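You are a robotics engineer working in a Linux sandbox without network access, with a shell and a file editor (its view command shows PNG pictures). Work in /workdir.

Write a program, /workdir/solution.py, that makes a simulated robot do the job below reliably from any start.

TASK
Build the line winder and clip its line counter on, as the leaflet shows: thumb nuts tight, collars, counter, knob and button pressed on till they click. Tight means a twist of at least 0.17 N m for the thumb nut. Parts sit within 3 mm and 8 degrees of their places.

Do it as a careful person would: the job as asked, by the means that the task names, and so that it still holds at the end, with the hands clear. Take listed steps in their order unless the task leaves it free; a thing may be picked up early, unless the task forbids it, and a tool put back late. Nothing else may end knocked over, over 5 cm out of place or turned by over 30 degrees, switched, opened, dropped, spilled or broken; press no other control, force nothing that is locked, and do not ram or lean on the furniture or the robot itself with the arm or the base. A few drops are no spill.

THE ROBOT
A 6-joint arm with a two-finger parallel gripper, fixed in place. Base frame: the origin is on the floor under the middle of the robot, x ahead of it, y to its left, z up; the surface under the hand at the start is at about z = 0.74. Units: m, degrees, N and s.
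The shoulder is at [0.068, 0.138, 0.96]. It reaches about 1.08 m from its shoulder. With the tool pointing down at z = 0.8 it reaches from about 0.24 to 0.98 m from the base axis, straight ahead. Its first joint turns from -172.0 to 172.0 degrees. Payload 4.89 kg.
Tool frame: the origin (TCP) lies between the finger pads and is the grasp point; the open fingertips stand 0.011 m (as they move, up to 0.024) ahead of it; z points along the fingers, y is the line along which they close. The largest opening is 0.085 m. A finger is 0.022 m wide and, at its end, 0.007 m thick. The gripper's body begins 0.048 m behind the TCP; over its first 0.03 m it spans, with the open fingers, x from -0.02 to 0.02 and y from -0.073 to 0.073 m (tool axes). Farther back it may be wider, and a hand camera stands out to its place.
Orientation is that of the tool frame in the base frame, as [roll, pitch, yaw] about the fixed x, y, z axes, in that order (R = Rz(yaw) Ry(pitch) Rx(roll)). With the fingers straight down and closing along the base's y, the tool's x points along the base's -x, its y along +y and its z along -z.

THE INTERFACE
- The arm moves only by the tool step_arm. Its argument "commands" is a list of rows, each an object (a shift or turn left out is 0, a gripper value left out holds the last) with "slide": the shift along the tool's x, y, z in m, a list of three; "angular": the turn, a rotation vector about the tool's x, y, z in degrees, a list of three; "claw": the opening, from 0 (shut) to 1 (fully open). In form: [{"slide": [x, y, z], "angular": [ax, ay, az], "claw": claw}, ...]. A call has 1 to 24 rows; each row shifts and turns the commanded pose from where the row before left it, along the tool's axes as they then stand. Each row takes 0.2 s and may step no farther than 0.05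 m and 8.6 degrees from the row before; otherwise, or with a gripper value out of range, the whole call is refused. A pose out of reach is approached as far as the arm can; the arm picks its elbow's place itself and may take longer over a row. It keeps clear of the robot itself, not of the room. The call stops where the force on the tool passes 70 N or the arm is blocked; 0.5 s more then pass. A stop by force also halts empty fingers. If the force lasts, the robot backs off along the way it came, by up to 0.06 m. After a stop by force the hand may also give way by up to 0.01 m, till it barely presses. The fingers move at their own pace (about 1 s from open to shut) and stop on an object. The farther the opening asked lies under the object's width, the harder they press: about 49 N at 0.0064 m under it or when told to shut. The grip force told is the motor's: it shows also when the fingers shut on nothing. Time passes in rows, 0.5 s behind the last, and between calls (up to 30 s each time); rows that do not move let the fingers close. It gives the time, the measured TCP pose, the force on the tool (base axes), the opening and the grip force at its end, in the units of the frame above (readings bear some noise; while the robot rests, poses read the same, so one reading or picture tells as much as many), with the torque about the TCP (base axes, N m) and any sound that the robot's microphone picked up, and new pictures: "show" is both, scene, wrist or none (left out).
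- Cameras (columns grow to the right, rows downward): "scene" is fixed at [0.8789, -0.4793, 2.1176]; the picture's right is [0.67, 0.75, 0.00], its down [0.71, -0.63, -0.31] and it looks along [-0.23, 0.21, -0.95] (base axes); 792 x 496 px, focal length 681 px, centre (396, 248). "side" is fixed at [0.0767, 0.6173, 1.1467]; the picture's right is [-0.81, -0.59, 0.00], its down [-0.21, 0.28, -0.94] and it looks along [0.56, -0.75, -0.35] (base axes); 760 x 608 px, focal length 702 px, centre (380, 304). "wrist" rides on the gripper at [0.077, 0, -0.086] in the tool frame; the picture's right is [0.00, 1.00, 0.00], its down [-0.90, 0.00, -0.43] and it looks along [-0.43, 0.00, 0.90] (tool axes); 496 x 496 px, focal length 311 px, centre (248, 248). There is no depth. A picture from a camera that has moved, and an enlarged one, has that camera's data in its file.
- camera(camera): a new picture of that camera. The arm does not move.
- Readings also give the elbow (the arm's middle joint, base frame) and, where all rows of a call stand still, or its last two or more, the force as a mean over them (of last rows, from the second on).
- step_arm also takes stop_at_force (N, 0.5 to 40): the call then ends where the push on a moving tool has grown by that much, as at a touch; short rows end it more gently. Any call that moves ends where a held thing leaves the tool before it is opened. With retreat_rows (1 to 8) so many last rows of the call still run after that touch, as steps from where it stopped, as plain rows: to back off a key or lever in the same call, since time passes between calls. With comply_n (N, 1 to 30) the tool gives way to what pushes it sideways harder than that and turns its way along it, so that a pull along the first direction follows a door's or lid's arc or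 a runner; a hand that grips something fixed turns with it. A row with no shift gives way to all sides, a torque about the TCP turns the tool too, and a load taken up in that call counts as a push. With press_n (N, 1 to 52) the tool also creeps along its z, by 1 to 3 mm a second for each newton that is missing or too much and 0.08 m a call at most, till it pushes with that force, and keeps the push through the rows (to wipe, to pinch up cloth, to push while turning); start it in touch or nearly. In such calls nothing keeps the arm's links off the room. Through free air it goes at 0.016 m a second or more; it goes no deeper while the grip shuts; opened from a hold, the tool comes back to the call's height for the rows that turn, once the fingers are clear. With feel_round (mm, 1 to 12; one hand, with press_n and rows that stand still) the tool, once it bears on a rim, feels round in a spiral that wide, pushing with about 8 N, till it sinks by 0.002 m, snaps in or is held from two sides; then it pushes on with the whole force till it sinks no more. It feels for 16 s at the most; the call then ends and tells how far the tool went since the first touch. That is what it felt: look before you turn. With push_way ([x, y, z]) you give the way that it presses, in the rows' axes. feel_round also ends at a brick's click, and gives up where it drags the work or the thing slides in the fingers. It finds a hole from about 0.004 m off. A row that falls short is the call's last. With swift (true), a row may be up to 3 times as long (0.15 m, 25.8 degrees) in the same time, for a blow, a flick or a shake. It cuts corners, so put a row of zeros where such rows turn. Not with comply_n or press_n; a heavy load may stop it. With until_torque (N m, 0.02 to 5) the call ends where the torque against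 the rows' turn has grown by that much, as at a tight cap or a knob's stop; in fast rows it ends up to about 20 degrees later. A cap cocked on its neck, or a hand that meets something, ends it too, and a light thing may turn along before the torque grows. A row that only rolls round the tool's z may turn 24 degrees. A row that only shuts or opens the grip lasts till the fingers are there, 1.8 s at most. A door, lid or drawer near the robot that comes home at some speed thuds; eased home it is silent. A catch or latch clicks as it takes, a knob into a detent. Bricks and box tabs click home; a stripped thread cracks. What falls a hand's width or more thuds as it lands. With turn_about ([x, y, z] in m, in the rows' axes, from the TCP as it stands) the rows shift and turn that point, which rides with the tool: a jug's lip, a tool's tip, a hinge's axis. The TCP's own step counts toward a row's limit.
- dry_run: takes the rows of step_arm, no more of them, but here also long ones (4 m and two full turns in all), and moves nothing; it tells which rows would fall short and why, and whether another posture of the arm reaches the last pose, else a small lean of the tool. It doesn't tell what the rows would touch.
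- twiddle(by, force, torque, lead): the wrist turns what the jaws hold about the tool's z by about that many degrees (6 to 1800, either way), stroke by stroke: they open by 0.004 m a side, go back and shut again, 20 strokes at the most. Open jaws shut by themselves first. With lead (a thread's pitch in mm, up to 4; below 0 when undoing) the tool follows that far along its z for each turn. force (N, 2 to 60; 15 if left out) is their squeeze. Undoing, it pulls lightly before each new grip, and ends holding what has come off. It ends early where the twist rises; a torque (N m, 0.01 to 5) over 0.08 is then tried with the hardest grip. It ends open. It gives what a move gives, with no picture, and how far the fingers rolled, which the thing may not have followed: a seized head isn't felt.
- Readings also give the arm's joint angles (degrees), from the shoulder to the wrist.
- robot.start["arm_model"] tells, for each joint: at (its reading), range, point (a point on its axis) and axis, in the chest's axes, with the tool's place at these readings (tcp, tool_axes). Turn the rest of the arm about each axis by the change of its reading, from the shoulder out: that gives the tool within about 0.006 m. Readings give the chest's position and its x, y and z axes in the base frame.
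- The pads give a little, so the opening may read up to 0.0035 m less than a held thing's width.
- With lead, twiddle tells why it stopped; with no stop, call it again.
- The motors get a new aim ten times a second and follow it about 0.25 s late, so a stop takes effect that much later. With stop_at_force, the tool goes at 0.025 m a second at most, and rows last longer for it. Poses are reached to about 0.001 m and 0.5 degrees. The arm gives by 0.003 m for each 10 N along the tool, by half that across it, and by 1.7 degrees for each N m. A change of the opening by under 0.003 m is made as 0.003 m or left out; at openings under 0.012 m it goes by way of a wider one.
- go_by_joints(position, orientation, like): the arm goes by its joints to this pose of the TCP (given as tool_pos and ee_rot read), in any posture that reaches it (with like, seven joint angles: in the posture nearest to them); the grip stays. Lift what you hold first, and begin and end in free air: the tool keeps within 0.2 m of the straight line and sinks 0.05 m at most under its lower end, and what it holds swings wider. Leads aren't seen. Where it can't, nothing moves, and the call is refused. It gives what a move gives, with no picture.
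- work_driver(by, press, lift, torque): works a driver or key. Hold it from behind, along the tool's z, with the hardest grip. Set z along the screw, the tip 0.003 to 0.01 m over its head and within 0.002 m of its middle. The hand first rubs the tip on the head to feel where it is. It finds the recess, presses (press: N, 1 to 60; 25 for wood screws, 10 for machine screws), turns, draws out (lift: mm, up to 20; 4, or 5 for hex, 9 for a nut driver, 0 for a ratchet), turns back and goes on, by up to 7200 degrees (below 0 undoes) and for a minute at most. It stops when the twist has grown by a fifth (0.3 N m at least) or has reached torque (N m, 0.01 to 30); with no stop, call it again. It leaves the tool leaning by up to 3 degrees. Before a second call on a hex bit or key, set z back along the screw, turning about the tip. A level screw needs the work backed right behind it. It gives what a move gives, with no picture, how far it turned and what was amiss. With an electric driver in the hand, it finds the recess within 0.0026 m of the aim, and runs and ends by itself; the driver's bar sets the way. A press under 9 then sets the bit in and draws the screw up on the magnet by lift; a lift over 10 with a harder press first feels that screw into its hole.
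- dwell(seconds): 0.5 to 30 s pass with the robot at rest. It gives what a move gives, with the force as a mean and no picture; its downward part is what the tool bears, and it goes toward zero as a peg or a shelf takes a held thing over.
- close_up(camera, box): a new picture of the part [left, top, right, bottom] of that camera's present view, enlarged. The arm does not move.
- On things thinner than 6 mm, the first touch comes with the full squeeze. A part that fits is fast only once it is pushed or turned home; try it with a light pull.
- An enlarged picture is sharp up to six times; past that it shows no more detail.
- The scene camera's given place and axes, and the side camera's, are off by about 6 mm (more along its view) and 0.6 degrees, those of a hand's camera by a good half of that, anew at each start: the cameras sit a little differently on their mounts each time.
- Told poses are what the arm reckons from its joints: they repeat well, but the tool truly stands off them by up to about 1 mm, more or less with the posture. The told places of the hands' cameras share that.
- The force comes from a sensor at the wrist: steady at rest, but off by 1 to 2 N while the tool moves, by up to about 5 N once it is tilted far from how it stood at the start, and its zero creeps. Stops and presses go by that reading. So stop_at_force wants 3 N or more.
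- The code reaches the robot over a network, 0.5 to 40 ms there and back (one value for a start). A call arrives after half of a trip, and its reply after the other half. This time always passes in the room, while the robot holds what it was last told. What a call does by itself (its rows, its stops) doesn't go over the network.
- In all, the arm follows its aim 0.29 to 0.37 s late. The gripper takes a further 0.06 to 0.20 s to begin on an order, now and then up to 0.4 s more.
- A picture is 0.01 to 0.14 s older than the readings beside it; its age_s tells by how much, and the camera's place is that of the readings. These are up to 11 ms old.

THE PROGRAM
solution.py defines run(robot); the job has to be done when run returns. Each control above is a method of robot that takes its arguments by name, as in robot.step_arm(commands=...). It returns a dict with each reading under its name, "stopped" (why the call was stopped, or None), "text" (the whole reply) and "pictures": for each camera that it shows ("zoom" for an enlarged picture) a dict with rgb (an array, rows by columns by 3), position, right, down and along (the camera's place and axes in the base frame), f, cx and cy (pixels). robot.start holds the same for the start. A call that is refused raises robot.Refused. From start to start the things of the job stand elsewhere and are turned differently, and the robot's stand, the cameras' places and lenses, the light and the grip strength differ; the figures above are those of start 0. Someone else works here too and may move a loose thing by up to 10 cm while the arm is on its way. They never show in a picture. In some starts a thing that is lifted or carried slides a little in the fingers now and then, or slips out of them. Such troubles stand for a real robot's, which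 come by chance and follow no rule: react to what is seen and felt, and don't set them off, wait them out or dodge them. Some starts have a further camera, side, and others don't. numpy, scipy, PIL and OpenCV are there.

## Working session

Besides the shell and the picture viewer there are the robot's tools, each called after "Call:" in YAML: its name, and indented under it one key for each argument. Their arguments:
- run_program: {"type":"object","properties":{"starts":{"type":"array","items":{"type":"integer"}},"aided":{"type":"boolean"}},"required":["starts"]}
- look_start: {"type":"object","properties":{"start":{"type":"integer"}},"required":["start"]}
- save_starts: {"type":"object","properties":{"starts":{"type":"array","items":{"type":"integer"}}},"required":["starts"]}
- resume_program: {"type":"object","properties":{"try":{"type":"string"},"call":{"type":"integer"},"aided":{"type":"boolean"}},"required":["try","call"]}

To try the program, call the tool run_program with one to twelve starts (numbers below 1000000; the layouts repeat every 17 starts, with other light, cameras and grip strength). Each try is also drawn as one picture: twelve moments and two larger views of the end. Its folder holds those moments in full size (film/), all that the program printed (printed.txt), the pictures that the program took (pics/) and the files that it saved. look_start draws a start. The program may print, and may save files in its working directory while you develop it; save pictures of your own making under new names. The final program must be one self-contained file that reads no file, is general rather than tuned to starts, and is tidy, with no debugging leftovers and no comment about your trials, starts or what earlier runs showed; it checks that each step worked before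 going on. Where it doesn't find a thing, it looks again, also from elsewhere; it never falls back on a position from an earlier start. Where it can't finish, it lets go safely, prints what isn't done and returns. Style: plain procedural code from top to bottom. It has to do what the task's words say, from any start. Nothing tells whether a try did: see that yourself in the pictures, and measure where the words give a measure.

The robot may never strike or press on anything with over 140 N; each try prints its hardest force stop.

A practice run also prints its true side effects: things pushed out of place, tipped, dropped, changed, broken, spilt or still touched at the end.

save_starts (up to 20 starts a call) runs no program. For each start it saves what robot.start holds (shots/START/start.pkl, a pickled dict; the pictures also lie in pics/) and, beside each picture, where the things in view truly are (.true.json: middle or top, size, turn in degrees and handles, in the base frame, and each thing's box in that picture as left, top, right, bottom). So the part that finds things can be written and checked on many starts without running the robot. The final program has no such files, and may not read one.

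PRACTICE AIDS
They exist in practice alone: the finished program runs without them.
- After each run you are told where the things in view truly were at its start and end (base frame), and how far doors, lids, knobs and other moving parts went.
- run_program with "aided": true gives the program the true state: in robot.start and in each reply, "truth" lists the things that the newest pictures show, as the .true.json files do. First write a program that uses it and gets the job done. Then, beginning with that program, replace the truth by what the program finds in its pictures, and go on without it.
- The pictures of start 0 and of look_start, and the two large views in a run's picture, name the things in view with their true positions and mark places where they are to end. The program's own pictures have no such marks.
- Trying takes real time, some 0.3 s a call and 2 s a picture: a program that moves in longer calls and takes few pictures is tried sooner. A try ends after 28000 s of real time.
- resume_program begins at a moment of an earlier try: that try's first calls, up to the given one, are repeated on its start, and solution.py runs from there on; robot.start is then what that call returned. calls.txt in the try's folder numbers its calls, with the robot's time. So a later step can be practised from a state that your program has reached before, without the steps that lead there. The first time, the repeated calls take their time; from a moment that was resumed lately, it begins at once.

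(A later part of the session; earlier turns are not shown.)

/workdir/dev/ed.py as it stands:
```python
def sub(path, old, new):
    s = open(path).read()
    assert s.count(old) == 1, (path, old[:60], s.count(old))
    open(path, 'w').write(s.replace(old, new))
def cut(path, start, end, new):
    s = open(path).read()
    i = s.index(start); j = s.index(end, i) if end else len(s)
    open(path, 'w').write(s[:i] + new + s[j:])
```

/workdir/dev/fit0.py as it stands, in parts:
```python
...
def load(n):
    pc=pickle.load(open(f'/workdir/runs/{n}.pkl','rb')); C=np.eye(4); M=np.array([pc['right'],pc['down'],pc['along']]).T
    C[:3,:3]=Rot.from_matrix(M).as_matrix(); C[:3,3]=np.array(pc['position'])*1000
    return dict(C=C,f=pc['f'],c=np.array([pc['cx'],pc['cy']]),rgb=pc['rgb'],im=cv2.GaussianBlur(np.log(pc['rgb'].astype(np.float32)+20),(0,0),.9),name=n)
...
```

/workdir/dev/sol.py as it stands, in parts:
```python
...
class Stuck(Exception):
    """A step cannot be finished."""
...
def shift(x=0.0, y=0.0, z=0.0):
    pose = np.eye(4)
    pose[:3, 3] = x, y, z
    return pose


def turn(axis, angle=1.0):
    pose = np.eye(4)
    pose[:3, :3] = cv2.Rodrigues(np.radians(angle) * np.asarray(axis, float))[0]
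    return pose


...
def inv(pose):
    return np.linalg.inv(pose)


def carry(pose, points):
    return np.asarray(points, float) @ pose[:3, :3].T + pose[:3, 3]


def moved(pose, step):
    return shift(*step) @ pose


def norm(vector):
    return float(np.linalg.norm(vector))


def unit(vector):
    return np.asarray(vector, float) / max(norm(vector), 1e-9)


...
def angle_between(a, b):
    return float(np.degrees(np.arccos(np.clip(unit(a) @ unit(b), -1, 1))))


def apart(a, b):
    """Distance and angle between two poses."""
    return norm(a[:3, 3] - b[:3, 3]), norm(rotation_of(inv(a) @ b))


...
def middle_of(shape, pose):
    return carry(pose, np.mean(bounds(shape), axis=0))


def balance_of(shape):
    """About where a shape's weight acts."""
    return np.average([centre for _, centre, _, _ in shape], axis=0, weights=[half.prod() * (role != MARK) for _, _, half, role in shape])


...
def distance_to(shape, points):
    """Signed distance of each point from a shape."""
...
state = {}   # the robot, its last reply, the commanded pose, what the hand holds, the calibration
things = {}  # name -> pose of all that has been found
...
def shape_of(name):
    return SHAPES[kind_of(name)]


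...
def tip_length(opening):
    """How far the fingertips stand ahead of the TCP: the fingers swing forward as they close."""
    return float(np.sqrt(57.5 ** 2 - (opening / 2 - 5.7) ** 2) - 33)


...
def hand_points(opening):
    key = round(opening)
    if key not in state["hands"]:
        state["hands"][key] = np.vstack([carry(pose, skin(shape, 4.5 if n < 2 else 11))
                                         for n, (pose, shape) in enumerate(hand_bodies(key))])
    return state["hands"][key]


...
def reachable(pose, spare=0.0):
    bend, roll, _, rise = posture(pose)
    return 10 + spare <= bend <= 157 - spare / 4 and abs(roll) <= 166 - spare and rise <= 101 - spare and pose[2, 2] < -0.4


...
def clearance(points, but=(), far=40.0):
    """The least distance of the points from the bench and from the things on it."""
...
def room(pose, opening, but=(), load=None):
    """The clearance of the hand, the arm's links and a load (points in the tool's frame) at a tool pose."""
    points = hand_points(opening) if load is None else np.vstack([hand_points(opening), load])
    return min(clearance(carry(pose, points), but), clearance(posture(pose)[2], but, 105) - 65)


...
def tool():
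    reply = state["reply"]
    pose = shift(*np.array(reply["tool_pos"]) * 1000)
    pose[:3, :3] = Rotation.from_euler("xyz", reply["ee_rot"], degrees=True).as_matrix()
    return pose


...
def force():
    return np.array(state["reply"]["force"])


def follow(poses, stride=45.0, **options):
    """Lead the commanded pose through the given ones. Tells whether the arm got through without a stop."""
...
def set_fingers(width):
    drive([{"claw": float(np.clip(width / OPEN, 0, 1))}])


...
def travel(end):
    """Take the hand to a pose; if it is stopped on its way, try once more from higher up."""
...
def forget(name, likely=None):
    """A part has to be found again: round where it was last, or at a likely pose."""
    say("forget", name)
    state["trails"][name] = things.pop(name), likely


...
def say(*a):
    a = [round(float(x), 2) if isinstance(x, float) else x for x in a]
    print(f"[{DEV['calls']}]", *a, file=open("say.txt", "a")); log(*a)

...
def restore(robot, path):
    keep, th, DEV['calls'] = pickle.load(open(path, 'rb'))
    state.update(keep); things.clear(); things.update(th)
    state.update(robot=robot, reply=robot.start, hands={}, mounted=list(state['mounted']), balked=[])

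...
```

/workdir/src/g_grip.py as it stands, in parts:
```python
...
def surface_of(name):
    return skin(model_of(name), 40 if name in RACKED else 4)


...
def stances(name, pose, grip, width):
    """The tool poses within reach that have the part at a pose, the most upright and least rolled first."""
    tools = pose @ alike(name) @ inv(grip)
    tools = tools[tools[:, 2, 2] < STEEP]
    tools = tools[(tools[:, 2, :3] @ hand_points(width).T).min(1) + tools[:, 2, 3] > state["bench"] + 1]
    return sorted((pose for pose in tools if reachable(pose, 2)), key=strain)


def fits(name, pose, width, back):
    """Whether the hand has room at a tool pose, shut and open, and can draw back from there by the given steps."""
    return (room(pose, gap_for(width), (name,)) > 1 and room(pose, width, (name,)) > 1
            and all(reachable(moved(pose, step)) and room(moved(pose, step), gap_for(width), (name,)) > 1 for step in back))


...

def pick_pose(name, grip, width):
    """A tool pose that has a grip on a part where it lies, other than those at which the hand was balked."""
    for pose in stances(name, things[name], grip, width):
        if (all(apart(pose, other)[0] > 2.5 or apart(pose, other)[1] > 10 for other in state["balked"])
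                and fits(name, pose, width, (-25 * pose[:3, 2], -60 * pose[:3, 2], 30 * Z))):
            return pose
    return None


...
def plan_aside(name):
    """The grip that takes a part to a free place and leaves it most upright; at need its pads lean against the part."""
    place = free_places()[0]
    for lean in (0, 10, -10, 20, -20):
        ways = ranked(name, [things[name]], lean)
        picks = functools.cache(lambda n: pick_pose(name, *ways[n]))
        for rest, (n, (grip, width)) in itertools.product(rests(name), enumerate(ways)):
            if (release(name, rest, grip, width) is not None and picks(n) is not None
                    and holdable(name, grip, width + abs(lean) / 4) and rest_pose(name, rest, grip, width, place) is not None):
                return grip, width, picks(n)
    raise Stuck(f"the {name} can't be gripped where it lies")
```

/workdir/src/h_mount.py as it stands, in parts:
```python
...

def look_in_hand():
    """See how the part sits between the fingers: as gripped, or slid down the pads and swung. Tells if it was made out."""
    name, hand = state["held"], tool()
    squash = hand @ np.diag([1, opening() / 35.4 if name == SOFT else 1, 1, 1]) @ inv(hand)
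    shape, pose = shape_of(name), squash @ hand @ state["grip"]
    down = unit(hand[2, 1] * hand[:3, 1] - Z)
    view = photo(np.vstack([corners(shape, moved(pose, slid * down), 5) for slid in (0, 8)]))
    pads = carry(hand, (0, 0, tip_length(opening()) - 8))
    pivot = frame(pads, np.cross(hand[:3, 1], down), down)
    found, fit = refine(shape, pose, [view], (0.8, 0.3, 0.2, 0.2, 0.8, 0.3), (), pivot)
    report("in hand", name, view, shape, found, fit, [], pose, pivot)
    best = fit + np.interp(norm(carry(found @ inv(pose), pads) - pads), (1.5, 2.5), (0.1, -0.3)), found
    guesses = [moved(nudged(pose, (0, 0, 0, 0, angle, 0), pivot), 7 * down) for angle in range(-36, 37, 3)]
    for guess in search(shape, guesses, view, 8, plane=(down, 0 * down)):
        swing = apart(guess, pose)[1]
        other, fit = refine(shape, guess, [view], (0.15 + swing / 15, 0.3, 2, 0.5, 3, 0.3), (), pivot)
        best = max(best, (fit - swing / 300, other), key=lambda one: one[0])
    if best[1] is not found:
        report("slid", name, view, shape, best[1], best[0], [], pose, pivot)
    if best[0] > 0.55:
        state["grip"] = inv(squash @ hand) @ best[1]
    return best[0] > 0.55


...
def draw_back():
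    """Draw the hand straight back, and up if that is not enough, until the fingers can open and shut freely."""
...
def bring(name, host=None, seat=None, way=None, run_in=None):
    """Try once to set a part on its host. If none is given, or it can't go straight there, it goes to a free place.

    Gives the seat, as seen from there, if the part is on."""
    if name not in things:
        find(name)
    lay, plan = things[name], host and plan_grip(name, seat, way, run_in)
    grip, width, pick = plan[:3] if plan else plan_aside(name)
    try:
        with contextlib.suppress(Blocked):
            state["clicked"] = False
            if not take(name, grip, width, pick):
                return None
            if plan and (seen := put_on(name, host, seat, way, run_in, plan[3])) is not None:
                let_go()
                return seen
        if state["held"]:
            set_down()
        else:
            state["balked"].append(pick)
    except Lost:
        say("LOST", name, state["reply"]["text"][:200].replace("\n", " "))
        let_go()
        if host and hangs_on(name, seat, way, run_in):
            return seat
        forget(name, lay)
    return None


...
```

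```bash
cd /workdir; grep -c INJECT runs/02[13]_start*/say.txt; grep -B3 STUCK runs/02[13]_start*/say.txt | cut -c1-200
```

```text
runs/021_start80/say.txt:20
runs/021_start81/say.txt:16
runs/021_start82/say.txt:16
runs/021_start83/say.txt:20
runs/021_start84/say.txt:13
runs/021_start85/say.txt:16
runs/023_start86/say.txt:20
runs/023_start87/say.txt:12
runs/023_start88/say.txt:20
runs/023_start89/say.txt:20
runs/023_start90/say.txt:20
runs/023_start91/say.txt:20
runs/021_start80/say.txt-[267] identify thumb nut 2 fit 0.21 [ 65.18 535.7   -0.08] [ -0.    -0.01 -44.85]
runs/021_start80/say.txt-[271] as sighted thumb nut 2 fit 0.20 [ 63.98 535.18   0.47] [ -0.08  -0.02 -44.85]
runs/021_start80/say.txt-[271] made out thumb nut 2 fit 0.37 [ 73.27 544.09  15.47] [ 89.87 -47.38  80.7 ]
runs/021_start80/say.txt:[280] STUCK thumb nut 2 Stuck('the thumb nut 2 was not found') 
--
runs/021_start80/say.txt-[753] made out thumb nut 3 fit 0.71 [ -9.61 -45.77  14.01] [ 35.65 -25.99 -43.1 ]
runs/021_start80/say.txt-[756] locate thumb nut 3 fit 0.73 [ 0.38 -0.22 -0.01] [ 0.01 -0.    0.2 ]
runs/021_start80/say.txt-[763] gripped thumb nut 3 24.1 23.6 [ 0.1  0.8 -1.9] 41.5
runs/021_start80/say.txt:[765] STUCK thumb nut 3 Stuck('the arm was stopped on its way: stopped in row 20: the force on the tool passed its limit at 75 N (the readings are from after the stop); the co
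--
runs/021_start80/say.txt-[1108] made out tool block fit 0.41 [ 38.09 525.1   26.9 ] [ 66.3  132.   -84.03]
runs/021_start80/say.txt-[1112] as sighted tool block fit 0.27 [ 16.93 559.09  18.88] [ 60.63 -87.47 -81.23]
runs/021_start80/say.txt-[1112] made out tool block fit 0.51 [  7.47 544.71  14.36] [-28.39  49.44 -18.73]
runs/021_start80/say.txt:[1114] STUCK tool block Stuck('the arm was stopped on its way: stopped in row 8: the force on the tool passed its limit at 102 N (the readings are from after the stop); the co
--
runs/021_start80/say.txt-[1176] comb jog button fit 1.00 [-38.29  77.54  22.17] [-165.89   68.46   -0.37]
runs/021_start80/say.txt-[1180] as sighted jog button fit 0.70 [-38.58  78.47  22.56] [-165.19   67.95   -0.41]
runs/021_start80/say.txt-[1180] made out jog button fit 0.85 [-38.62  78.43  11.03] [ -3.02   0.55 -44.84]
runs/021_start80/say.txt:[1180] STUCK jog button Stuck("the jog button can't be gripped where it lies") 
--
runs/021_start81/say.txt-[158] identify thumb nut 1 fit 0.63 [-107.29  169.15   11.45] [  5.   -90.75  -9.42]
runs/021_start81/say.txt-[162] as sighted thumb nut 1 fit 0.84 [-108.19  168.53   12.12] [  4.98 -89.85  -9.45]
runs/021_start81/say.txt-[162] made out thumb nut 1 fit 0.90 [-108.19  168.53   12.12] [  4.98 -89.85  -9.45]
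runs/021_start81/say.txt:[162] STUCK thumb nut 1 Stuck("the thumb nut 1 can't be gripped where it lies") 
--
runs/021_start81/say.txt-[504] as sighted brake hub fit 0.20 [ 56.99 546.83   5.1 ] [ 84.36 -36.07 -32.95]
runs/021_start81/say.txt-[504] made out brake hub fit 0.32 [ 48.08 529.37  31.31] [-137.58   43.48  -12.46]
runs/021_start81/say.txt-[513] identify brake hub fit 0.14 [ -22.46 -591.05   21.85] [ -0.01   0.02 167.89]
runs/021_start81/say.txt:[513] STUCK brake hub Stuck('the brake hub was not found') 
--
runs/021_start81/say.txt-[540] identify felt washer fit 0.00 [ 210.24 -270.32   17.63] [   0.     -0.02 -145.75]
runs/021_start81/say.txt-[544] as sighted felt washer fit 0.50 [80.05 21.95 14.23] [ 85.72 -34.34 -35.76]
runs/021_start81/say.txt-[544] made out felt washer fit 0.56 [80.05 21.95 14.23] [ 85.72 -34.34 -35.76]
runs/021_start81/say.txt:[544] STUCK felt washer Stuck("the felt washer can't be gripped where it lies") 
--
runs/021_start81/say.txt-[683] comb brass spacer fit 0.63 [-79.52  48.99  19.6 ] [ 1.23 -0.    3.85]
runs/021_start81/say.txt-[688] as sighted brass spacer fit 0.45 [-79.4   48.04  19.27] [ 1.03 -0.04  0.12]
runs/021_start81/say.txt-[688] made out brass spacer fit 0.51 [-79.4   48.04  19.27] [ 1.03 -0.04  0.12]
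runs/021_start81/say.txt:[688] STUCK brass spacer Stuck("the brass spacer can't be gripped where it lies") 
--
runs/021_start81/say.txt-[869] identify counter rail fit 0.36 [ -28.38 -100.43   20.92] [-99.04 -44.99 -98.27]
runs/021_start81/say.txt-[873] as sighted counter rail fit 0.83 [ -28.2  -100.4    20.72] [-98.6  -44.58 -98.42]
runs/021_start81/say.txt-[873] made out counter rail fit 0.89 [ -28.2  -100.4    20.72] [-98.6  -44.58 -98.42]
runs/021_start81/say.txt:[873] STUCK counter rail Stuck("the counter rail can't be gripped where it lies") 
--
runs/021_start82/say.txt-[602] identify brake hub fit 0.28 [ -11.82 -570.88   21.71] [  -0.04    0.05 -100.27]
runs/021_start82/say.txt-[607] as sighted brake hub fit 0.21 [ -12.05 -572.23   21.61] [  0.17  -0.19 -99.47]
runs/021_start82/say.txt-[607] made out brake hub fit 0.36 [ -25.59 -582.96   27.84] [-11.77 148.43 -36.11]
runs/021_start82/say.txt:[607] STUCK brake hub Stuck('the brake hub was not found') 
--
runs/021_start82/say.txt-[786] comb brass spacer fit 0.96 [-76.5   47.85  19.6 ] [2.53 0.01 1.53]
runs/021_start82/say.txt-[790] as sighted brass spacer fit 0.54 [-76.81  48.02  18.66] [ 2.08 -0.02 -0.62]
runs/021_start82/say.txt-[790] made out brass spacer fit 0.60 [-76.81  48.02  18.66] [ 2.08 -0.02 -0.62]
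runs/021_start82/say.txt:[790] STUCK brass spacer Stuck("the brass spacer can't be gripped where it lies") 
--
runs/021_start82/say.txt-[1164] gripped counter rail 32.8 33.0 [-0.4  1.  -1. ] 48.2
runs/021_start82/say.txt-[1172] locate counter rail fit 0.72 [ 0.7   0.19 -0.1 ] [ 0.01  0.   -0.52]
runs/021_start82/say.txt-[1176] gripped counter rail 32.8 33.0 [ 0.   0.6 -1.2] 48.9
runs/021_start82/say.txt:[1181] STUCK counter rail Stuck('the counter rail would not go on') 
--
runs/021_start82/say.txt-[1469] gripped speed knob 20.9 21.2 [-0.3  2.5 -2. ] 48.8
runs/021_start82/say.txt-[1477] locate speed knob fit 0.86 [-0.38 -0.27  0.03] [ 0.   -0.01  0.26]
runs/021_start82/say.txt-[1480] gripped speed knob 20.9 21.2 [-0.6  2.3 -3.4] 49.0
runs/021_start82/say.txt:[1485] STUCK speed knob Stuck('the speed knob would not go on') 
--
runs/021_start83/say.txt-[104] comb thumb nut 1 fit 0.54 [ 42.3  168.64  14.41] [ 21.5   59.55 156.16]
runs/021_start83/say.txt-[108] as sighted thumb nut 1 fit 0.24 [ 43.34 169.17  14.3 ] [ 20.7   60.13 157.62]
runs/021_start83/say.txt-[108] made out thumb nut 1 fit 0.73 [ 50.23 184.31  13.6 ] [179.55   0.1    5.55]
runs/021_start83/say.txt:[108] STUCK thumb nut 1 Stuck("the thumb nut 1 can't be gripped where it lies") 
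--
runs/021_start83/say.txt-[474] comb brass spacer fit 0.88 [  20.17 -435.98   15.47] [-0.71 -0.79 96.08]
runs/021_start83/say.txt-[478] as sighted brass spacer fit 0.94 [  19.74 -435.66   15.62] [-0.65 -0.7  93.41]
runs/021_start83/say.txt-[478] made out brass spacer fit 1.00 [  19.74 -435.66   15.62] [-0.65 -0.7  93.41]
runs/021_start83/say.txt:[478] STUCK brass spacer Stuck("the brass spacer can't be gripped where it lies") 
--
runs/021_start83/say.txt-[1260] identify line guide fit 0.44 [-66.41 -72.34  16.85] [-66.24  68.09  69.08]
runs/021_start83/say.txt-[1264] as sighted line guide fit 0.43 [-66.33 -72.72  15.75] [-65.99  67.95  68.64]
runs/021_start83/say.txt-[1264] made out line guide fit 0.52 [-68.14 -14.66  24.22] [78.57  2.3  -3.22]
runs/021_start83/say.txt:[1264] STUCK line guide Stuck("the line guide can't be gripped where it lies") 
--
runs/021_start84/say.txt-[79] as sighted axle upright fit 0.15 [ 58.13 -21.61  66.21] [-98.3   92.65   4.29]
runs/021_start84/say.txt-[79] made out axle upright fit 0.30 [153.64   5.98  46.27] [-111.13  -71.11   71.19]
runs/021_start84/say.txt-[83] comb axle upright fit 0.34 [-95.24  21.99  28.5 ] [-77.39  78.79 -60.52]
runs/021_start84/say.txt:[109] STUCK axle upright Stuck('the axle upright was not found') 
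--
runs/021_start84/say.txt-[792] identify line guide fit 0.79 [-23.27 306.45   3.79] [ 89.51 -11.11 -12.29]
runs/021_start84/say.txt-[796] as sighted line guide fit 0.81 [-20.89 303.89   4.05] [ 88.9  -11.03 -13.29]
runs/021_start84/say.txt-[796] made out line guide fit 0.87 [-20.89 303.89   4.05] [ 88.9  -11.03 -13.29]
runs/021_start84/say.txt:[796] STUCK line guide Stuck("the line guide can't be gripped where it lies") 
--
runs/021_start85/say.txt-[759] comb take-up spool fit 0.48 [-20.82 257.14  32.53] [ 1.29  1.26 90.89]
runs/021_start85/say.txt-[765] as sighted take-up spool fit 0.11 [-18.51 258.12  32.43] [ 0.52  0.49 90.78]
runs/021_start85/say.txt-[765] made out take-up spool fit 0.24 [-46.85 262.7   49.07] [-1.98  0.01 -0.82]
runs/021_start85/say.txt:[797] STUCK take-up spool Stuck('the take-up spool was not found') 
--
runs/021_start85/say.txt-[814] comb shaft collar fit 0.73 [-133.31  217.23   17.55] [  1.05  -1.06 -90.66]
runs/021_start85/say.txt-[818] as sighted shaft collar fit 0.18 [-134.32  216.59   18.63] [  0.64  -0.63 -88.95]
runs/021_start85/say.txt-[818] made out shaft collar fit 0.60 [-119.71  213.78    9.7 ] [-108.52   82.66   12.32]
runs/021_start85/say.txt:[818] STUCK shaft collar Stuck("the shaft collar can't be gripped where it lies") 
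--
runs/021_start85/say.txt-[844] made out counter rail fit 0.94 [-50.74 -92.31  20.75] [-126.68   -1.   -127.3 ]
runs/021_start85/say.txt-[847] locate counter rail fit 0.96 [-0.55 -0.29 -0.16] [ 0.   -0.08 -0.08]
runs/021_start85/say.txt-[855] locate counter rail fit 0.66 [0.06 0.6  0.09] [ 0.    0.03 -0.16]
runs/021_start85/say.txt:[858] STUCK counter rail Stuck("the counter rail can't be gripped where it lies") 
--
runs/021_start85/say.txt-[944] identify line guide fit 0.64 [-65.97  47.36  16.85] [-9.19 87.6   5.18]
runs/021_start85/say.txt-[948] as sighted line guide fit 0.91 [-66.07  47.23  16.  ] [-7.94 87.33  6.37]
runs/021_start85/say.txt-[948] made out line guide fit 0.97 [-66.07  47.23  16.  ] [-7.94 87.33  6.37]
runs/021_start85/say.txt:[948] STUCK line guide Stuck("the line guide can't be gripped where it lies") 
--
runs/021_start85/say.txt-[1166] gripped jog button 16.5 16.3 [-3.6 -1.7  1. ] 48.4
runs/021_start85/say.txt-[1174] locate jog button fit 0.97 [0.03 0.13 0.04] [-0.03 -0.    0.07]
runs/021_start85/say.txt-[1177] gripped jog button 16.7 16.3 [-3.5 -1.2  0.3] 48.9
runs/021_start85/say.txt:[1182] STUCK jog button Stuck('the jog button would not go on') 
--
runs/023_start86/say.txt-[841] made out drive disc fit 0.39 [-25.93 267.87  21.55] [-151.72  -17.46   35.6 ]
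runs/023_start86/say.txt-[845] as sighted drive disc fit 0.13 [-47.97 210.69  28.6 ] [ 1.81  1.74 87.63]
runs/023_start86/say.txt-[845] made out drive disc fit 0.33 [-39.27 230.58  24.01] [-158.84   -6.12   39.01]
runs/023_start86/say.txt:[881] STUCK drive disc Stuck('the drive disc was not found') 
--
runs/023_start87/say.txt-[164] identify axle upright fit 0.25 [124.54 211.63  55.08] [ -16.59 -131.78   31.19]
runs/023_start87/say.txt-[170] as sighted axle upright fit 0.12 [126.19 210.3   54.78] [ -15.64 -132.55   31.78]
runs/023_start87/say.txt-[170] made out axle upright fit 0.33 [ 73.41 180.04  73.1 ] [  9.25 129.92   3.74]
runs/023_start87/say.txt:[191] STUCK axle upright Stuck('the axle upright was not found') 
--
runs/023_start87/say.txt-[1043] identify speed knob fit 0.37 [-239.04  165.51   10.55] [ -97.91  -53.26 -104.79]
runs/023_start87/say.txt-[1047] as sighted speed knob fit 0.31 [-239.25  164.78   11.15] [ -99.62  -52.27 -105.53]
runs/023_start87/say.txt-[1047] made out speed knob fit 0.44 [-240.46  167.99   12.66] [-79.96  89.39 -24.99]
runs/023_start87/say.txt:[1051] STUCK speed knob Stuck('the speed knob was not found') 
--
runs/023_start88/say.txt-[120] as sighted thumb nut 1 fit 0.56 [-28.25  60.99   7.42] [ -0.3   -0.46 -44.97]
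runs/023_start88/say.txt-[120]    ways up [(224, 0.79), (50, 0.56)]
runs/023_start88/say.txt-[120] made out thumb nut 1 fit 0.72 [-27.62  60.87  25.01] [165.52 -68.51  -0.56]
runs/023_start88/say.txt:[120] STUCK thumb nut 1 Stuck("the thumb nut 1 can't be gripped where it lies") 
--
runs/023_start88/say.txt-[139] as sighted thumb nut 2 fit 0.71 [73.06 55.8  14.6 ] [ 37.64 -22.38 -33.16]
runs/023_start88/say.txt-[139]    ways up [(154, 0.79), (-23, 0.42)]
runs/023_start88/say.txt-[139] made out thumb nut 2 fit 0.77 [72.95 55.76 14.85] [ 37.64 -22.49 -33.2 ]
runs/023_start88/say.txt:[139] STUCK thumb nut 2 Stuck("the thumb nut 2 can't be gripped where it lies") 
--
runs/023_start88/say.txt-[595]    slide stop 20.2 [-0.3 -0.9  2.4]
runs/023_start88/say.txt-[597]    slide stop 19.77 [ 1.3 -1.8  0.9]
runs/023_start88/say.txt-[599]    slid 19.42 [ 2.7 -2.4 -0.6]
runs/023_start88/say.txt:[601] STUCK braid spool Stuck('the braid spool would not go on') 
--
runs/023_start88/say.txt-[922] made out brass spacer fit 0.41 [  53.27 -109.01   24.18] [ 12.   155.92 -27.73]
runs/023_start88/say.txt-[931] identify brass spacer fit 0.06 [ 156.47 -642.37    8.75] [ 85.16 -34.9  -35.32]
runs/023_start88/say.txt-[932] identify brass spacer fit 0.12 [ 147.2  -630.69    9.66] [ -0.01  -0.02 116.83]
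runs/023_start88/say.txt:[939] STUCK brass spacer Stuck('the brass spacer was not found') 
--
runs/023_start88/say.txt-[1906] identify axle collar fit 0.58 [-258.7  -359.72   13.32] [-0.   0.  14.7]
runs/023_start88/say.txt-[1910] as sighted axle collar fit 0.87 [-258.8  -360.14   12.96] [-0.29 -0.03 14.14]
runs/023_start88/say.txt-[1910] made out axle collar fit 0.93 [-258.8  -360.14   12.96] [-0.29 -0.03 14.14]
runs/023_start88/say.txt:[1915] STUCK axle collar Stuck('the axle collar was not found') 
--
runs/023_start88/say.txt-[2336] identify thumb nut 4 fit 0.17 [ 151.16 -631.93    0.03] [ -0.     0.01 -44.96]
runs/023_start88/say.txt-[2341] as sighted thumb nut 4 fit 0.19 [ 152.   -635.09   -2.13] [  0.01  -0.23 -44.95]
runs/023_start88/say.txt-[2341] made out thumb nut 4 fit 0.38 [ 148.14 -641.53   11.46] [-52.79  35.92 -55.02]
runs/023_start88/say.txt:[2350] STUCK thumb nut 4 Stuck('the thumb nut 4 was not found') 
--
runs/023_start88/say.txt-[2746] as sighted jog button fit 0.72 [34.66 12.51 10.14] [ -0.13   0.35 -44.96]
runs/023_start88/say.txt-[2746]    ways up [(130, 0.84), (8, 0.47)]
runs/023_start88/say.txt-[2746] made out jog button fit 0.84 [34.49  6.7  15.15] [-35.55   4.58  -9.41]
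runs/023_start88/say.txt:[2746] STUCK jog button Stuck("the jog button can't be gripped where it lies") 
--
runs/023_start89/say.txt-[440] made out brake hub fit 0.52 [ 36.08 524.76  21.49] [ -0.05  -0.4  161.6 ]
runs/023_start89/say.txt-[446] as sighted brake hub fit 0.17 [ 56.5  545.49   5.62] [ 83.81 -36.66 -32.74]
runs/023_start89/say.txt-[446] made out brake hub fit 0.39 [ 35.95 530.41  31.22] [-144.4    37.68   26.01]
runs/023_start89/say.txt:[462] STUCK brake hub Stuck('the brake hub was not found') 
--
runs/023_start89/say.txt-[1349] identify line guide fit 0.00 [ 207.42 -309.43    7.06] [ 66.71  67.9  -68.88]
runs/023_start89/say.txt-[1352] identify line guide fit 0.05 [ -18.63 -153.09   17.07] [ 124.01    6.62 -129.25]
runs/023_start89/say.txt-[1354] identify line guide fit 0.01 [ 308.   -423.11    7.05] [-83.28  55.46  86.89]
runs/023_start89/say.txt:[1354] STUCK line guide Stuck("the line guide can't be gripped where it lies") 
--
runs/023_start89/say.txt-[1616]    touch 2.33
runs/023_start89/say.txt-[1617] pushed jog button 2.33 True
runs/023_start89/say.txt-[1619] hangs jog button fit 0.91 [-0.32 -0.44 -0.53] [-1.06  0.94 -0.  ]
runs/023_start89/say.txt:[1619] STUCK jog button Stuck('the jog button would not go on') 
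--
runs/023_start90/say.txt-[842] as sighted thumb nut 3 fit 0.70 [-11.28 -60.57  24.19] [-165.42   67.46    1.64]
runs/023_start90/say.txt-[842]    ways up [(202, 0.82), (49, 0.58)]
runs/023_start90/say.txt-[842] made out thumb nut 3 fit 0.78 [-10.87 -60.41  23.55] [164.25 -67.77   2.88]
runs/023_start90/say.txt:[842] STUCK thumb nut 3 Stuck("the thumb nut 3 can't be gripped where it lies") 
--
runs/023_start91/say.txt-[1212] host line counter fit 0.90 [-0.39 -0.07  0.36] [ 0.    0.   -0.06]
runs/023_start91/say.txt-[1217] try 0 0 in 4.03 [ 4.28  0.06 -3.6 ] [ 0.2  -0.08 -0.03] [ 0.3 -0.9 -1. ]
runs/023_start91/say.txt-[1218]    slid 1.87 [ 0.3 -0.5  5.3]
runs/023_start91/say.txt:[1222] STUCK line counter Stuck('the arm was stopped on its way: stopped in row 9: the held thing left the tool; the commanded pose is now the measured one') 
```

```bash
cd /workdir/dev; grep "made out line guide" ../runs/023_start89/say.txt | tail -4; (timeout 500 python3 o20.py 023 88:120 88:139 88:2746 90:842 > /tmp/a.txt 2>&1 &  timeout 500 python3 o20.py 021 80:1180 81:162 81:873 83:108 83:478 84:796 85:948 > /tmp/b.txt 2>&1; wait); cat /tmp/a.txt /tmp/b.txt
```

```text
[1300] made out line guide fit 0.64 [-55.1 288.4   7.9] [ -17.79 -126.85 -115.42]
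[1304] made out line guide fit 0.35 [  6.41 271.55  18.14] [-68.13 -45.61 159.41]
[1314] made out line guide fit 0.52 [ 94.39 100.04  18.61] [ 65.96  69.07 -70.09]
[1335] made out line guide fit 0.56 [44.85  9.87 10.32] [-22.74 -38.96  82.73]
88:120 thumb nut 1 179>FAIL 151s
88:139 thumb nut 2 43>FAIL 236s
80:1180 jog button 3>FAIL 181s
81:162 thumb nut 1 90>[w14 6/6]90>[w24 6/54]0>ok(0/0) 11s
81:873 counter rail 90>[w14 0/54]0>ok(0/0) 2s
83:108 thumb nut 1 176>FAIL 3s
83:478 brass spacer 1>[w19 11/10]0>ok(15/0) 41s
84:796 line guide 89>[w14 2/0]90>[w14 45/45]0>ok(0/0) 5s
85:948 line guide 88>FAIL 78s
```

```bash
cd /workdir; cat > /tmp/e5.py <<'EOF'
import sys; sys.path.insert(0,'/workdir/dev')
from ed import *
G='/workdir/src/g_grip.py'; H='/workdir/src/h_mount.py'
sub(G, """                return grip, width, picks(n)
    raise Stuck(f"the {name} can't be gripped where it lies")
""", '''                return grip, width, picks(n)
    return None


def ways_out(name):
    """The steps by which a cramped part can slide, those that give it the most room first; and the place under it."""
    points = carry(things[name], surface_of(name))
    foot = np.r_[middle_of(shape_of(name), things[name])[:2], points[:, 2].min()]
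    points = points[points[:, 2] > foot[2] + 4]
    least = min(0, clearance(points, (name,))) - 1.5
    steps = [carry(turn(Z, heading), (length, 0, 0)) for heading in range(0, 360, 15) for length in (20, 40, 65)]
    steps = [step for step in steps if all(clearance(points + step * n / 6, (name,)) > least for n in range(1, 7))]
    return sorted(steps, key=lambda step: norm(step) / 20 - clearance(np.array([foot + step + 40 * Z]), (name,))), foot


def plan_shove(name):
    """A stroke of the shut fingers that slides a cramped part out: the tool pose behind the part, and the step."""
    (steps, foot), fingers = ways_out(name), hand_points(0)
    heights = 3, max(3, carry(things[name], surface_of(name))[:, 2].max() - foot[2] - 6)
    for step, slant in itertools.product(steps, (0, 20, 40, 55)):
        for height, heading, roll in itertools.product(heights, range(0, 360 if slant else 90, 30), range(0, 360, 90)):
            pose = turn(Z, heading) @ turn(Y, 180 - slant) @ turn(Z, roll)
            tip = carry(pose, (0, 0, tip_length(0)))
            pose = moved(pose, foot - np.r_[tip[:2], carry(pose, fingers)[:, 2].min() - height])
            while (gap := distance_to(shape_of(name), carry(inv(things[name]) @ pose, fingers)).min()) < 1.5:
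                pose = moved(pose, -unit(step) * (2 - gap))
            stroke = pose, moved(pose, step / 2), moved(pose, step), pose @ shift(0, 0, -20), pose @ shift(0, 0, -45)
            if (not was_balked(pose) and all(reachable(one, 2) and room(one, 0, (name,)) > 1 for one in stroke)
                    and room(stroke[3], 0) > 1):
                return pose, step
    raise Stuck(f"the {name} can't be got out of where it lies")
''')
sub(G, '''def pick_pose(name, grip, width):
    """A tool pose that has a grip on a part where it lies, other than those at which the hand was balked."""
    for pose in stances(name, things[name], grip, width):
        if (all(apart(pose, other)[0] > 2.5 or apart(pose, other)[1] > 10 for other in state["balked"])
                and fits(name, pose, width, (-25 * pose[:3, 2], -60 * pose[:3, 2], 30 * Z))):
''', '''def was_balked(pose):
    """Whether the hand has tried about this pose before, in vain."""
    return any(apart(pose, other)[0] < 2.5 and apart(pose, other)[1] < 10 for other in state["balked"])


def pick_pose(name, grip, width):
    """A tool pose that has a grip on a part where it lies."""
    for pose in stances(name, things[name], grip, width):
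        if not was_balked(pose) and fits(name, pose, width, (-25 * pose[:3, 2], -60 * pose[:3, 2], 30 * Z)):
''')
sub(H, '''    grip, width, pick = plan[:3] if plan else plan_aside(name)
    try:
''', '''    if not (hold := plan or plan_aside(name)):
        shove(name)
        return None
    grip, width, pick = hold[:3]
    try:
''')
sub(H, '''def look_in_hand():''', '''def shove(name):
    """Slide a part that can't be gripped where it lies out into the open."""
    pose, step = plan_shove(name)
    say("shove", name, step @ things["base"][:3, :3], angle_between(pose[:3, 2], -Z))
    state["balked"].append(pose)
    set_fingers(0)
    with contextlib.suppress(Blocked):
        travel(pose @ shift(0, 0, -45))
        if follow([pose], stride=5, stop_at_force=6):
            follow([moved(pose, step)], stride=5, stop_at_force=8)
            things[name] = moved(things[name], state["aim"][:3, 3] - pose[:3, 3])
            follow([moved(state["aim"], -2 * unit(step))])
        draw_back()
    forget(name, things[name])


def look_in_hand():''')
EOF
python3 /tmp/e5.py; dev/res.sh none; cat > dev/o27.py <<'EOF'
from lay import *
import time,glob,re
for a in sys.argv[1:]:
    r,s,c=a.split(':'); d=f'/workdir/runs/{r}_start{s}'
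    class Rb: start=pickle.load(open(f'/workdir/shots/{int(s)%17}/start.pkl','rb'))
    restore(Rb,[f for f in sorted(glob.glob(d+'/ck_*')) if int(f.split('ck_')[1][:4])<int(c)][-1])
    l=[l for l in open(d+'/say.txt') if l.startswith(f'[{c}] made out')][0]
    name=l.split('made out ')[1].split(' fit')[0]; v=[float(x) for x in re.findall(r'-?\d+\.\d*',l.split(' fit')[1])][1:]
    things[name]=things['base']@shift(*v[:3])@turn(v[3:]); t=time.time()
    try:
        p,st=plan_shove(name); B=things['base'][:3,:3]
        print(a,name,v[:3],'step',np.round(st@B),'point',np.round(p[:3,2]@B,2),'tip',np.round(carry(inv(things['base'])@p,(0,0,tip_length(0)))),f'{time.time()-t:.0f}s',flush=True)
    except Stuck: print(a,name,v[:3],'FAIL',len(ways_out(name)[0]),f'{time.time()-t:.0f}s',flush=True)
EOF
cd dev; (timeout 550 python3 o27.py 023:88:120 023:88:139 023:88:2746 023:90:842 > /tmp/a.txt 2>&1 &  timeout 550 python3 o27.py 021:80:1180 021:81:162 021:81:873 021:83:108 021:83:478 021:84:796 021:85:948 > /tmp/b.txt 2>&1; wait); cat /tmp/a.txt /tmp/b.txt
```

```text
2080 solution.py
CK, LAST = None, 20
023:88:120 thumb nut 1 [-27.62, 60.87, 25.01] step [-19.   5.   0.] point [ 0.58  0.58 -0.57] tip [-4. 55. 28.] 2s
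023:88:139 thumb nut 2 [72.95, 55.76, 14.85] step [65.  0. -0.] point [-0.17  0.62 -0.77] tip [53. 52. 33.] 1s
023:88:2746 jog button [34.49, 6.7, 15.15] FAIL 48 111s
023:90:842 thumb nut 3 [-10.87, -60.41, 23.55] step [  0. -65.  -0.] point [ 0.79  0.21 -0.57] tip [-11. -33.  20.] 5s
021:80:1180 jog button [-38.62, 78.43, 11.03] step [-5. 19. -0.] point [ 0.09  0.33 -0.94] tip [-33.  57.  16.] 103s
021:81:162 thumb nut 1 [-108.19, 168.53, 12.12] step [-14. -14.   0.] point [ 0. -0. -1.] tip [-100.  184.   18.] 1s
021:81:873 counter rail [-28.2, -100.4, 20.72] step [ -5. -19.   0.] point [ 0.24  0.24 -0.94] tip [-16. -74.  29.] 2s
021:83:108 thumb nut 1 [50.23, 184.31, 13.6] step [20.  0. -0.] point [-0.  0. -1.] tip [ 24. 184.   1.] 0s
021:83:478 brass spacer [19.74, -435.66, 15.62] step [-39.  10.   0.] point [-0.  0. -1.] tip [  42. -442.   19.] 0s
021:84:796 line guide [-20.89, 303.89, 4.05] step [20. 35. -0.] point [ 0.41 -0.71 -0.57] tip [-43. 249.  17.] 3s
021:85:948 line guide [-66.07, 47.23, 16.0] step [19. -5. -0.] point [ 0.56 -0.32 -0.77] tip [-52.  57.  29.] 2s
```

```bash
cd /workdir; cat > /tmp/e6.py <<'EOF'
import sys; sys.path.insert(0,'/workdir/dev')
from ed import *
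G='/workdir/src/g_grip.py'; H='/workdir/src/h_mount.py'
cut(G, "def ways_out(name):", None, '''def ways_out(name):
    """The steps by which a cramped part can slide to more room, the best first."""
    points = carry(things[name], surface_of(name))
    above = np.r_[middle_of(shape_of(name), things[name])[:2], points[:, 2].min() + 40]
    points = points[points[:, 2] > points[:, 2].min() + 4]
    least = min(0, clearance(points, (name,))) - 1.5

    def gain(step):
        return clearance(np.array([above + step]), (name,)) - clearance(np.array([above]), (name,)) - norm(step) / 25

    steps = [carry(turn(Z, heading), (length, 0, 0)) for heading in range(0, 360, 15) for length in (20, 35, 55)]
    steps = [step for step in steps if all(clearance(points + step * n / 6, (name,)) > least for n in range(1, 7))]
    return sorted((step for step in steps if gain(step) > -1), key=gain, reverse=True)


def plan_drag(name):
    """How the shut fingertips can drag a cramped part out: the tool pose that touches its top, and the step."""
    shape, fingers = shape_of(name), hand_points(0)
    poses = []
    for slant in (0, 20, 40, 55):
        for heading, roll in itertools.product(range(0, 360 if slant else 90, 30), range(0, 360, 90)):
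            pose = turn(Z, heading) @ turn(Y, 180 - slant) @ turn(Z, roll)
            points = carry(pose, fingers)
            pose = moved(pose, carry(things[name], balance_of(shape)) - points[points[:, 2] < points[:, 2].min() + 0.5].mean(0))
            while distance_to(shape, carry(inv(things[name]) @ pose, fingers)).min() < 0:
                pose = moved(pose, Z / 2)
            way_in = pose, moved(pose, 4 * Z), moved(pose, 4 * Z) @ shift(0, 0, -20), moved(pose, 4 * Z) @ shift(0, 0, -45)
            if not was_balked(pose) and all(reachable(one, 2) and room(one, 0, (name,)) > 1 for one in way_in):
                poses.append(pose)
    for step, pose in itertools.product(ways_out(name), poses):
        if all(reachable(one, 2) and room(one, 0, (name,)) > 1 for one in (moved(pose, step * n / 3) for n in (1, 2, 3))):
            return pose, step
    raise Stuck(f"the {name} can't be got out of where it lies")
''')
cut(H, "def shove(name):", "def look_in_hand():", '''def drag(name):
    """Slide a part that can't be gripped where it lies out into the open, with the fingertips pressed on it."""
    pose, step = plan_drag(name)
    say("drag", name, step @ things["base"][:3, :3], angle_between(pose[:3, 2], -Z))
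    state["balked"].append(pose)
    set_fingers(0)
    with contextlib.suppress(Blocked):
        travel(moved(pose, 4 * Z) @ shift(0, 0, -45))
        if follow([moved(pose, 4 * Z)], stride=5, stop_at_force=6) and not follow([moved(pose, -5 * Z)], 3, stop_at_force=4):
            start = tool()
            follow([moved(state["aim"], step)], stride=2.5, stop_at_force=12)
            say("   dragged", tool()[:3, 3] - start[:3, 3], force(), state["reply"]["stopped"])
            things[name] = moved(things[name], (tool() - start)[:3, 3] * (1, 1, 0))
            follow([moved(state["aim"], 4 * Z)])
        draw_back()
    forget(name, things[name])


''')
sub(H, "        shove(name)\n", "        drag(name)\n")
EOF
python3 /tmp/e6.py; dev/res.sh none; sed -i 's/plan_shove/plan_drag/; s/len(ways_out(name)\[0\])/len(ways_out(name))/' dev/o27.py
cd dev; (timeout 550 python3 o27.py 023:88:120 023:88:139 023:88:2746 023:90:842 > /tmp/a.txt 2>&1 &  timeout 550 python3 o27.py 021:80:1180 021:81:162 021:81:873 021:83:108 021:83:478 021:84:796 021:85:948 > /tmp/b.txt 2>&1; wait); cat /tmp/a.txt /tmp/b.txt; ls ../runs/023_start88 | head -20; head -3 ../runs/023_start88/calls.txt; wc -l ../runs/023_start88/calls.txt; grep -c '^\[' ../runs/023_start88/log.txt
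```

```text
2086 solution.py
CK, LAST = None, 20
023:88:120 thumb nut 1 [-27.62, 60.87, 25.01] step [-19.   5.   0.] point [ 0.09  0.33 -0.94] tip [-26.  67.  28.] 2s
023:88:139 thumb nut 2 [72.95, 55.76, 14.85] FAIL 4 2s
023:88:2746 jog button [34.49, 6.7, 15.15] FAIL 37 3s
023:90:842 thumb nut 3 [-10.87, -60.41, 23.55] FAIL 45 4s
021:80:1180 jog button [-38.62, 78.43, 11.03] FAIL 21 3s
021:81:162 thumb nut 1 [-108.19, 168.53, 12.12] step [-14. -14.   0.] point [ 0. -0. -1.] tip [-117.  169.   24.] 4s
021:81:873 counter rail [-28.2, -100.4, 20.72] step [ -5. -19.   0.] point [ 0. -0. -1.] tip [-24. -95.  32.] 5s
021:83:108 thumb nut 1 [50.23, 184.31, 13.6] step [-19.   5.   0.] point [-0.  0. -1.] tip [ 51. 184.  14.] 3s
021:83:478 brass spacer [19.74, -435.66, 15.62] step [25. 25.  0.] point [-0.  0. -1.] tip [  20. -436.   26.] 3s
021:84:796 line guide [-20.89, 303.89, 4.05] step [ 9. 34. -0.] point [-0.    0.34 -0.94] tip [-28. 287.  13.] 2s
021:85:948 line guide [-66.07, 47.23, 16.0] FAIL 0 3s
calls.txt
ck_0026_cal.pkl
ck_0057_axle_upright.pkl
ck_0099_thumb_nut_1.pkl
ck_0121_thumb_nut_2.pkl
ck_0140_brake_hub.pkl
ck_0177_felt_washer.pkl
ck_0220_braid_spool.pkl
ck_0602_brass_spacer.pkl
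ck_0940_axle_collar.pkl
ck_1916_drive_disc.pkl
ck_2009_take-up_spool.pkl
ck_2043_shaft_collar.pkl
ck_2099_counter_rail.pkl
ck_2137_thumb_nut_3.pkl
ck_2247_thumb_nut_4.pkl
ck_2351_counter_shoe.pkl
ck_2391_line_counter.pkl
ck_2439_tool_block.pkl
ck_2499_line_guide.pkl
1 1.4 s step_arm
2 1.4 s camera
3 6.5 s step_arm
2755 ../runs/023_start88/calls.txt
2755
```

```bash
cd /workdir; cat > /tmp/e7.py <<'EOF'
import sys; sys.path.insert(0,'/workdir/dev')
from ed import *
G='/workdir/src/g_grip.py'; H='/workdir/src/h_mount.py'
cut(G, "def ways_out(name):", None, '''def ways_out(name, points, foot):
    """The steps by which a cramped part can slide to more room, the best first."""
    def gain(step):
        return clearance(np.array([foot + step + 40 * Z]), (name,)) - norm(step) / 25

    points = points[points[:, 2] > foot[2] + 4]
    least = min(0, clearance(points, (name,))) - 3
    steps = [carry(turn(Z, heading), (length, 0, 0)) for heading in range(0, 360, 15) for length in (25, 45, 70)]
    steps = [step for step in steps if all(clearance(points + step * n / 6, (name,)) > least for n in range(1, 7))]
    return sorted((step for step in steps if gain(step) > gain(0 * Z) - 2), key=gain, reverse=True)


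def plan_shove(name):
    """A stroke of the shut fingers that slides a cramped part out: the tool pose behind the part, and the step."""
    shape, points, fingers = shape_of(name), carry(things[name], surface_of(name)), hand_points(0)
    foot = np.r_[carry(things[name], balance_of(shape))[:2], points[:, 2].min()]
    steps, heights = ways_out(name, points, foot), [height for height in (3, 9.5) if height < np.ptp(points[:, 2]) - 3.5]
    for overhang, step, slant in itertools.product((0.3, 0.6), steps, (0, 20, 40, 55)):
        for height, heading, roll in itertools.product(heights, range(0, 360 if slant else 90, 30), range(0, 360, 90)):
            pose = turn(Z, heading) @ turn(Y, 180 - slant) @ turn(Z, roll)
            if not -overhang < pose[:3, 2] @ unit(step) < 2.1 - 4 * overhang:
                continue
            tips = carry(pose, fingers)
            tips = tips[tips[:, 2] < tips[:, 2].min() + 4]
            pose = moved(pose, foot - np.r_[tips.mean(0)[:2], tips[:, 2].min() - height])
            while (gap := distance_to(shape, carry(inv(things[name]) @ pose, fingers)).min()) < 1.5:
                pose = moved(pose, -unit(step) * (2 - gap))
            stroke = pose, moved(pose, step / 2), moved(pose, step), pose @ shift(0, 0, -20), pose @ shift(0, 0, -45)
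            if (not was_balked(pose) and all(reachable(one, 2) and room(one, 0, (name,)) > 1 for one in stroke)
                    and room(stroke[3], 0) > 1):
                return pose, step
    raise Stuck(f"the {name} can't be got out of where it lies")
''')
cut(H, "def drag(name):", "def look_in_hand():", '''def shove(name):
    """Slide a part that can't be gripped where it lies out into the open."""
    pose, step = plan_shove(name)
    say("shove", name, step @ things["base"][:3, :3], pose[:3, 2] @ things["base"][:3, :3])
    state["balked"].append(pose)
    set_fingers(0)
    with contextlib.suppress(Blocked):
        travel(pose @ shift(0, 0, -45))
        if follow([pose], stride=5, stop_at_force=6):
            follow([moved(pose, step)], stride=5, stop_at_force=8)
            say("   shoved", state["aim"][:3, 3] - pose[:3, 3], force(), state["reply"]["stopped"])
            things[name] = moved(things[name], state["aim"][:3, 3] - pose[:3, 3])
            follow([moved(state["aim"], -2 * unit(step))])
        draw_back()
    forget(name, things[name])


''')
sub(H, "        drag(name)\n", "        shove(name)\n")
EOF
python3 /tmp/e7.py; dev/res.sh none; sed -i 's/plan_drag/plan_shove/; s/len(ways_out(name)),//' dev/o27.py
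cd dev; (timeout 550 python3 o27.py 023:88:120 023:88:139 023:88:2746 023:90:842 > /tmp/a.txt 2>&1 &  timeout 550 python3 o27.py 021:80:1180 021:81:162 021:81:873 021:83:108 021:83:478 021:84:796 021:85:948 > /tmp/b.txt 2>&1; wait); cat /tmp/a.txt /tmp/b.txt
```

```text
2084 solution.py
CK, LAST = None, 20
023:88:120 thumb nut 1 [-27.62, 60.87, 25.01] step [  6. -24.  -0.] point [ 0.33  0.09 -0.94] tip [-29.  86.  22.] 19s
023:88:139 thumb nut 2 [72.95, 55.76, 14.85] FAIL 63s
023:88:2746 jog button [34.49, 6.7, 15.15] FAIL 117s
023:90:842 thumb nut 3 [-10.87, -60.41, 23.55] step [  0. -70.  -0.] point [ 0.79  0.21 -0.57] tip [ -4. -32.  20.] 4s
021:80:1180 jog button [-38.62, 78.43, 11.03] FAIL 23s
021:81:162 thumb nut 1 [-108.19, 168.53, 12.12] step [-22. -13.   0.] point [ 0. -0. -1.] tip [-95. 182.  10.] 1s
021:81:873 counter rail [-28.2, -100.4, 20.72] step [  6. -24.   0.] point [ 0.62 -0.17 -0.77] tip [-27. -54.  20.] 2s
021:83:108 thumb nut 1 [50.23, 184.31, 13.6] step [25.  0. -0.] point [-0.  0. -1.] tip [ 24. 184.   1.] 1s
021:83:478 brass spacer [19.74, -435.66, 15.62] step [22. 13.  0.] point [-0.17  0.3  -0.94] tip [  -6. -442.   19.] 1s
021:84:796 line guide [-20.89, 303.89, 4.05] step [-18. -18.   0.] point [-0.    0.34 -0.94] tip [ -0. 313.   7.] 37s
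021:85:948 line guide [-66.07, 47.23, 16.0] FAIL 2s
```

```bash
cd /workdir; cat > /tmp/e8.py <<'EOF'
import sys; sys.path.insert(0,'/workdir/dev')
from ed import *
G='/workdir/src/g_grip.py'; H='/workdir/src/h_mount.py'
cut(G, "def ways_out(name, points, foot):", None, '''def ways_out(name, points):
    """The steps by which a cramped part, given by points, can slide; those that give it the most room first."""
    points = points[points[:, 2] > points[:, 2].min() + 4]
    least = min(0, clearance(points, (name,))) - 3
    steps = [carry(turn(Z, heading), (length, 0, 0)) for heading in range(0, 360, 15) for length in (25, 45, 70)]
    steps = [step for step in steps if all(clearance(points + step * n / 6, (name,)) > least for n in range(1, 7))]
    return sorted(steps, key=lambda step: norm(step) / 25 - clearance(points + step + 25 * Z, (name,)))


def plan_shove(name):
    """A stroke of the shut fingers that slides a cramped part out: the tool pose behind the part, and the step."""
    shape, points, fingers = shape_of(name), carry(things[name], surface_of(name)), hand_points(0)
    foot, tall = np.r_[carry(things[name], balance_of(shape))[:2], points[:, 2].min()], np.ptp(points[:, 2])
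    for step, slant, height in itertools.product(ways_out(name, points), (0, 20, 40, 55), (3, min(tall - 4, 9.5), tall - 5)):
        for heading, roll in itertools.product(range(0, 360 if slant else 90, 30), range(0, 360, 90)):
            pose = turn(Z, heading) @ turn(Y, 180 - slant) @ turn(Z, roll)
            if pose[:3, 2] @ unit(step) < -0.3:
                continue
            tips = carry(pose, fingers)
            tips = tips[tips[:, 2] < tips[:, 2].min() + 4]
            pose = moved(pose, foot - np.r_[tips.mean(0)[:2], tips[:, 2].min() - height])
            while (gap := distance_to(shape, carry(inv(things[name]) @ pose, fingers)).min()) < 1.5:
                pose = moved(pose, -unit(step) * (2 - gap))
            stroke = pose, moved(pose, step / 2), moved(pose, step), pose @ shift(0, 0, -20), pose @ shift(0, 0, -45)
            if (not was_balked(pose) and all(reachable(one, 2) and room(one, 0, (name,)) > 1 for one in stroke)
                    and room(stroke[3], 0) > 1):
                return pose, step
    raise Stuck(f"the {name} can't be got out of where it lies")
''')
EOF
python3 /tmp/e8.py; dev/res.sh none
cd dev; (timeout 550 python3 o27.py 023:88:120 023:88:139 023:90:842 023:88:2746 > /tmp/a.txt 2>&1 &  timeout 550 python3 o27.py 021:81:162 021:81:873 021:83:108 021:83:478 021:84:796 021:85:948 021:80:1180 > /tmp/b.txt 2>&1; wait); cat /tmp/a.txt /tmp/b.txt
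```

```text
2080 solution.py
CK, LAST = None, 20
023:88:120 thumb nut 1 [-27.62, 60.87, 25.01] step [  6. -24.  -0.] point [ 0.33  0.09 -0.94] tip [-29.  86.  22.] 28s
023:88:139 thumb nut 2 [72.95, 55.76, 14.85] FAIL 92s
023:90:842 thumb nut 3 [-10.87, -60.41, 23.55] step [  0. -70.  -0.] point [ 0.79  0.21 -0.57] tip [ -4. -32.  20.] 8s
023:88:2746 jog button [34.49, 6.7, 15.15] FAIL 181s
021:81:162 thumb nut 1 [-108.19, 168.53, 12.12] step [-18. -18.   0.] point [ 0. -0. -1.] tip [-99. 187.  10.] 1s
021:81:873 counter rail [-28.2, -100.4, 20.72] step [  0. -25.   0.] point [ 0.24  0.24 -0.94] tip [-18. -72.  30.] 3s
021:83:108 thumb nut 1 [50.23, 184.31, 13.6] step [25.  0. -0.] point [-0.  0. -1.] tip [ 24. 184.   1.] 1s
021:83:478 brass spacer [19.74, -435.66, 15.62] step [-68.  18.   0.] point [-0.  0. -1.] tip [  42. -441.   15.] 1s
021:84:796 line guide [-20.89, 303.89, 4.05] step [-18. -18.   0.] point [-0.    0.34 -0.94] tip [ -0. 313.   7.] 107s
021:85:948 line guide [-66.07, 47.23, 16.0] FAIL 20s
021:80:1180 jog button [-38.62, 78.43, 11.03] FAIL 140s
```

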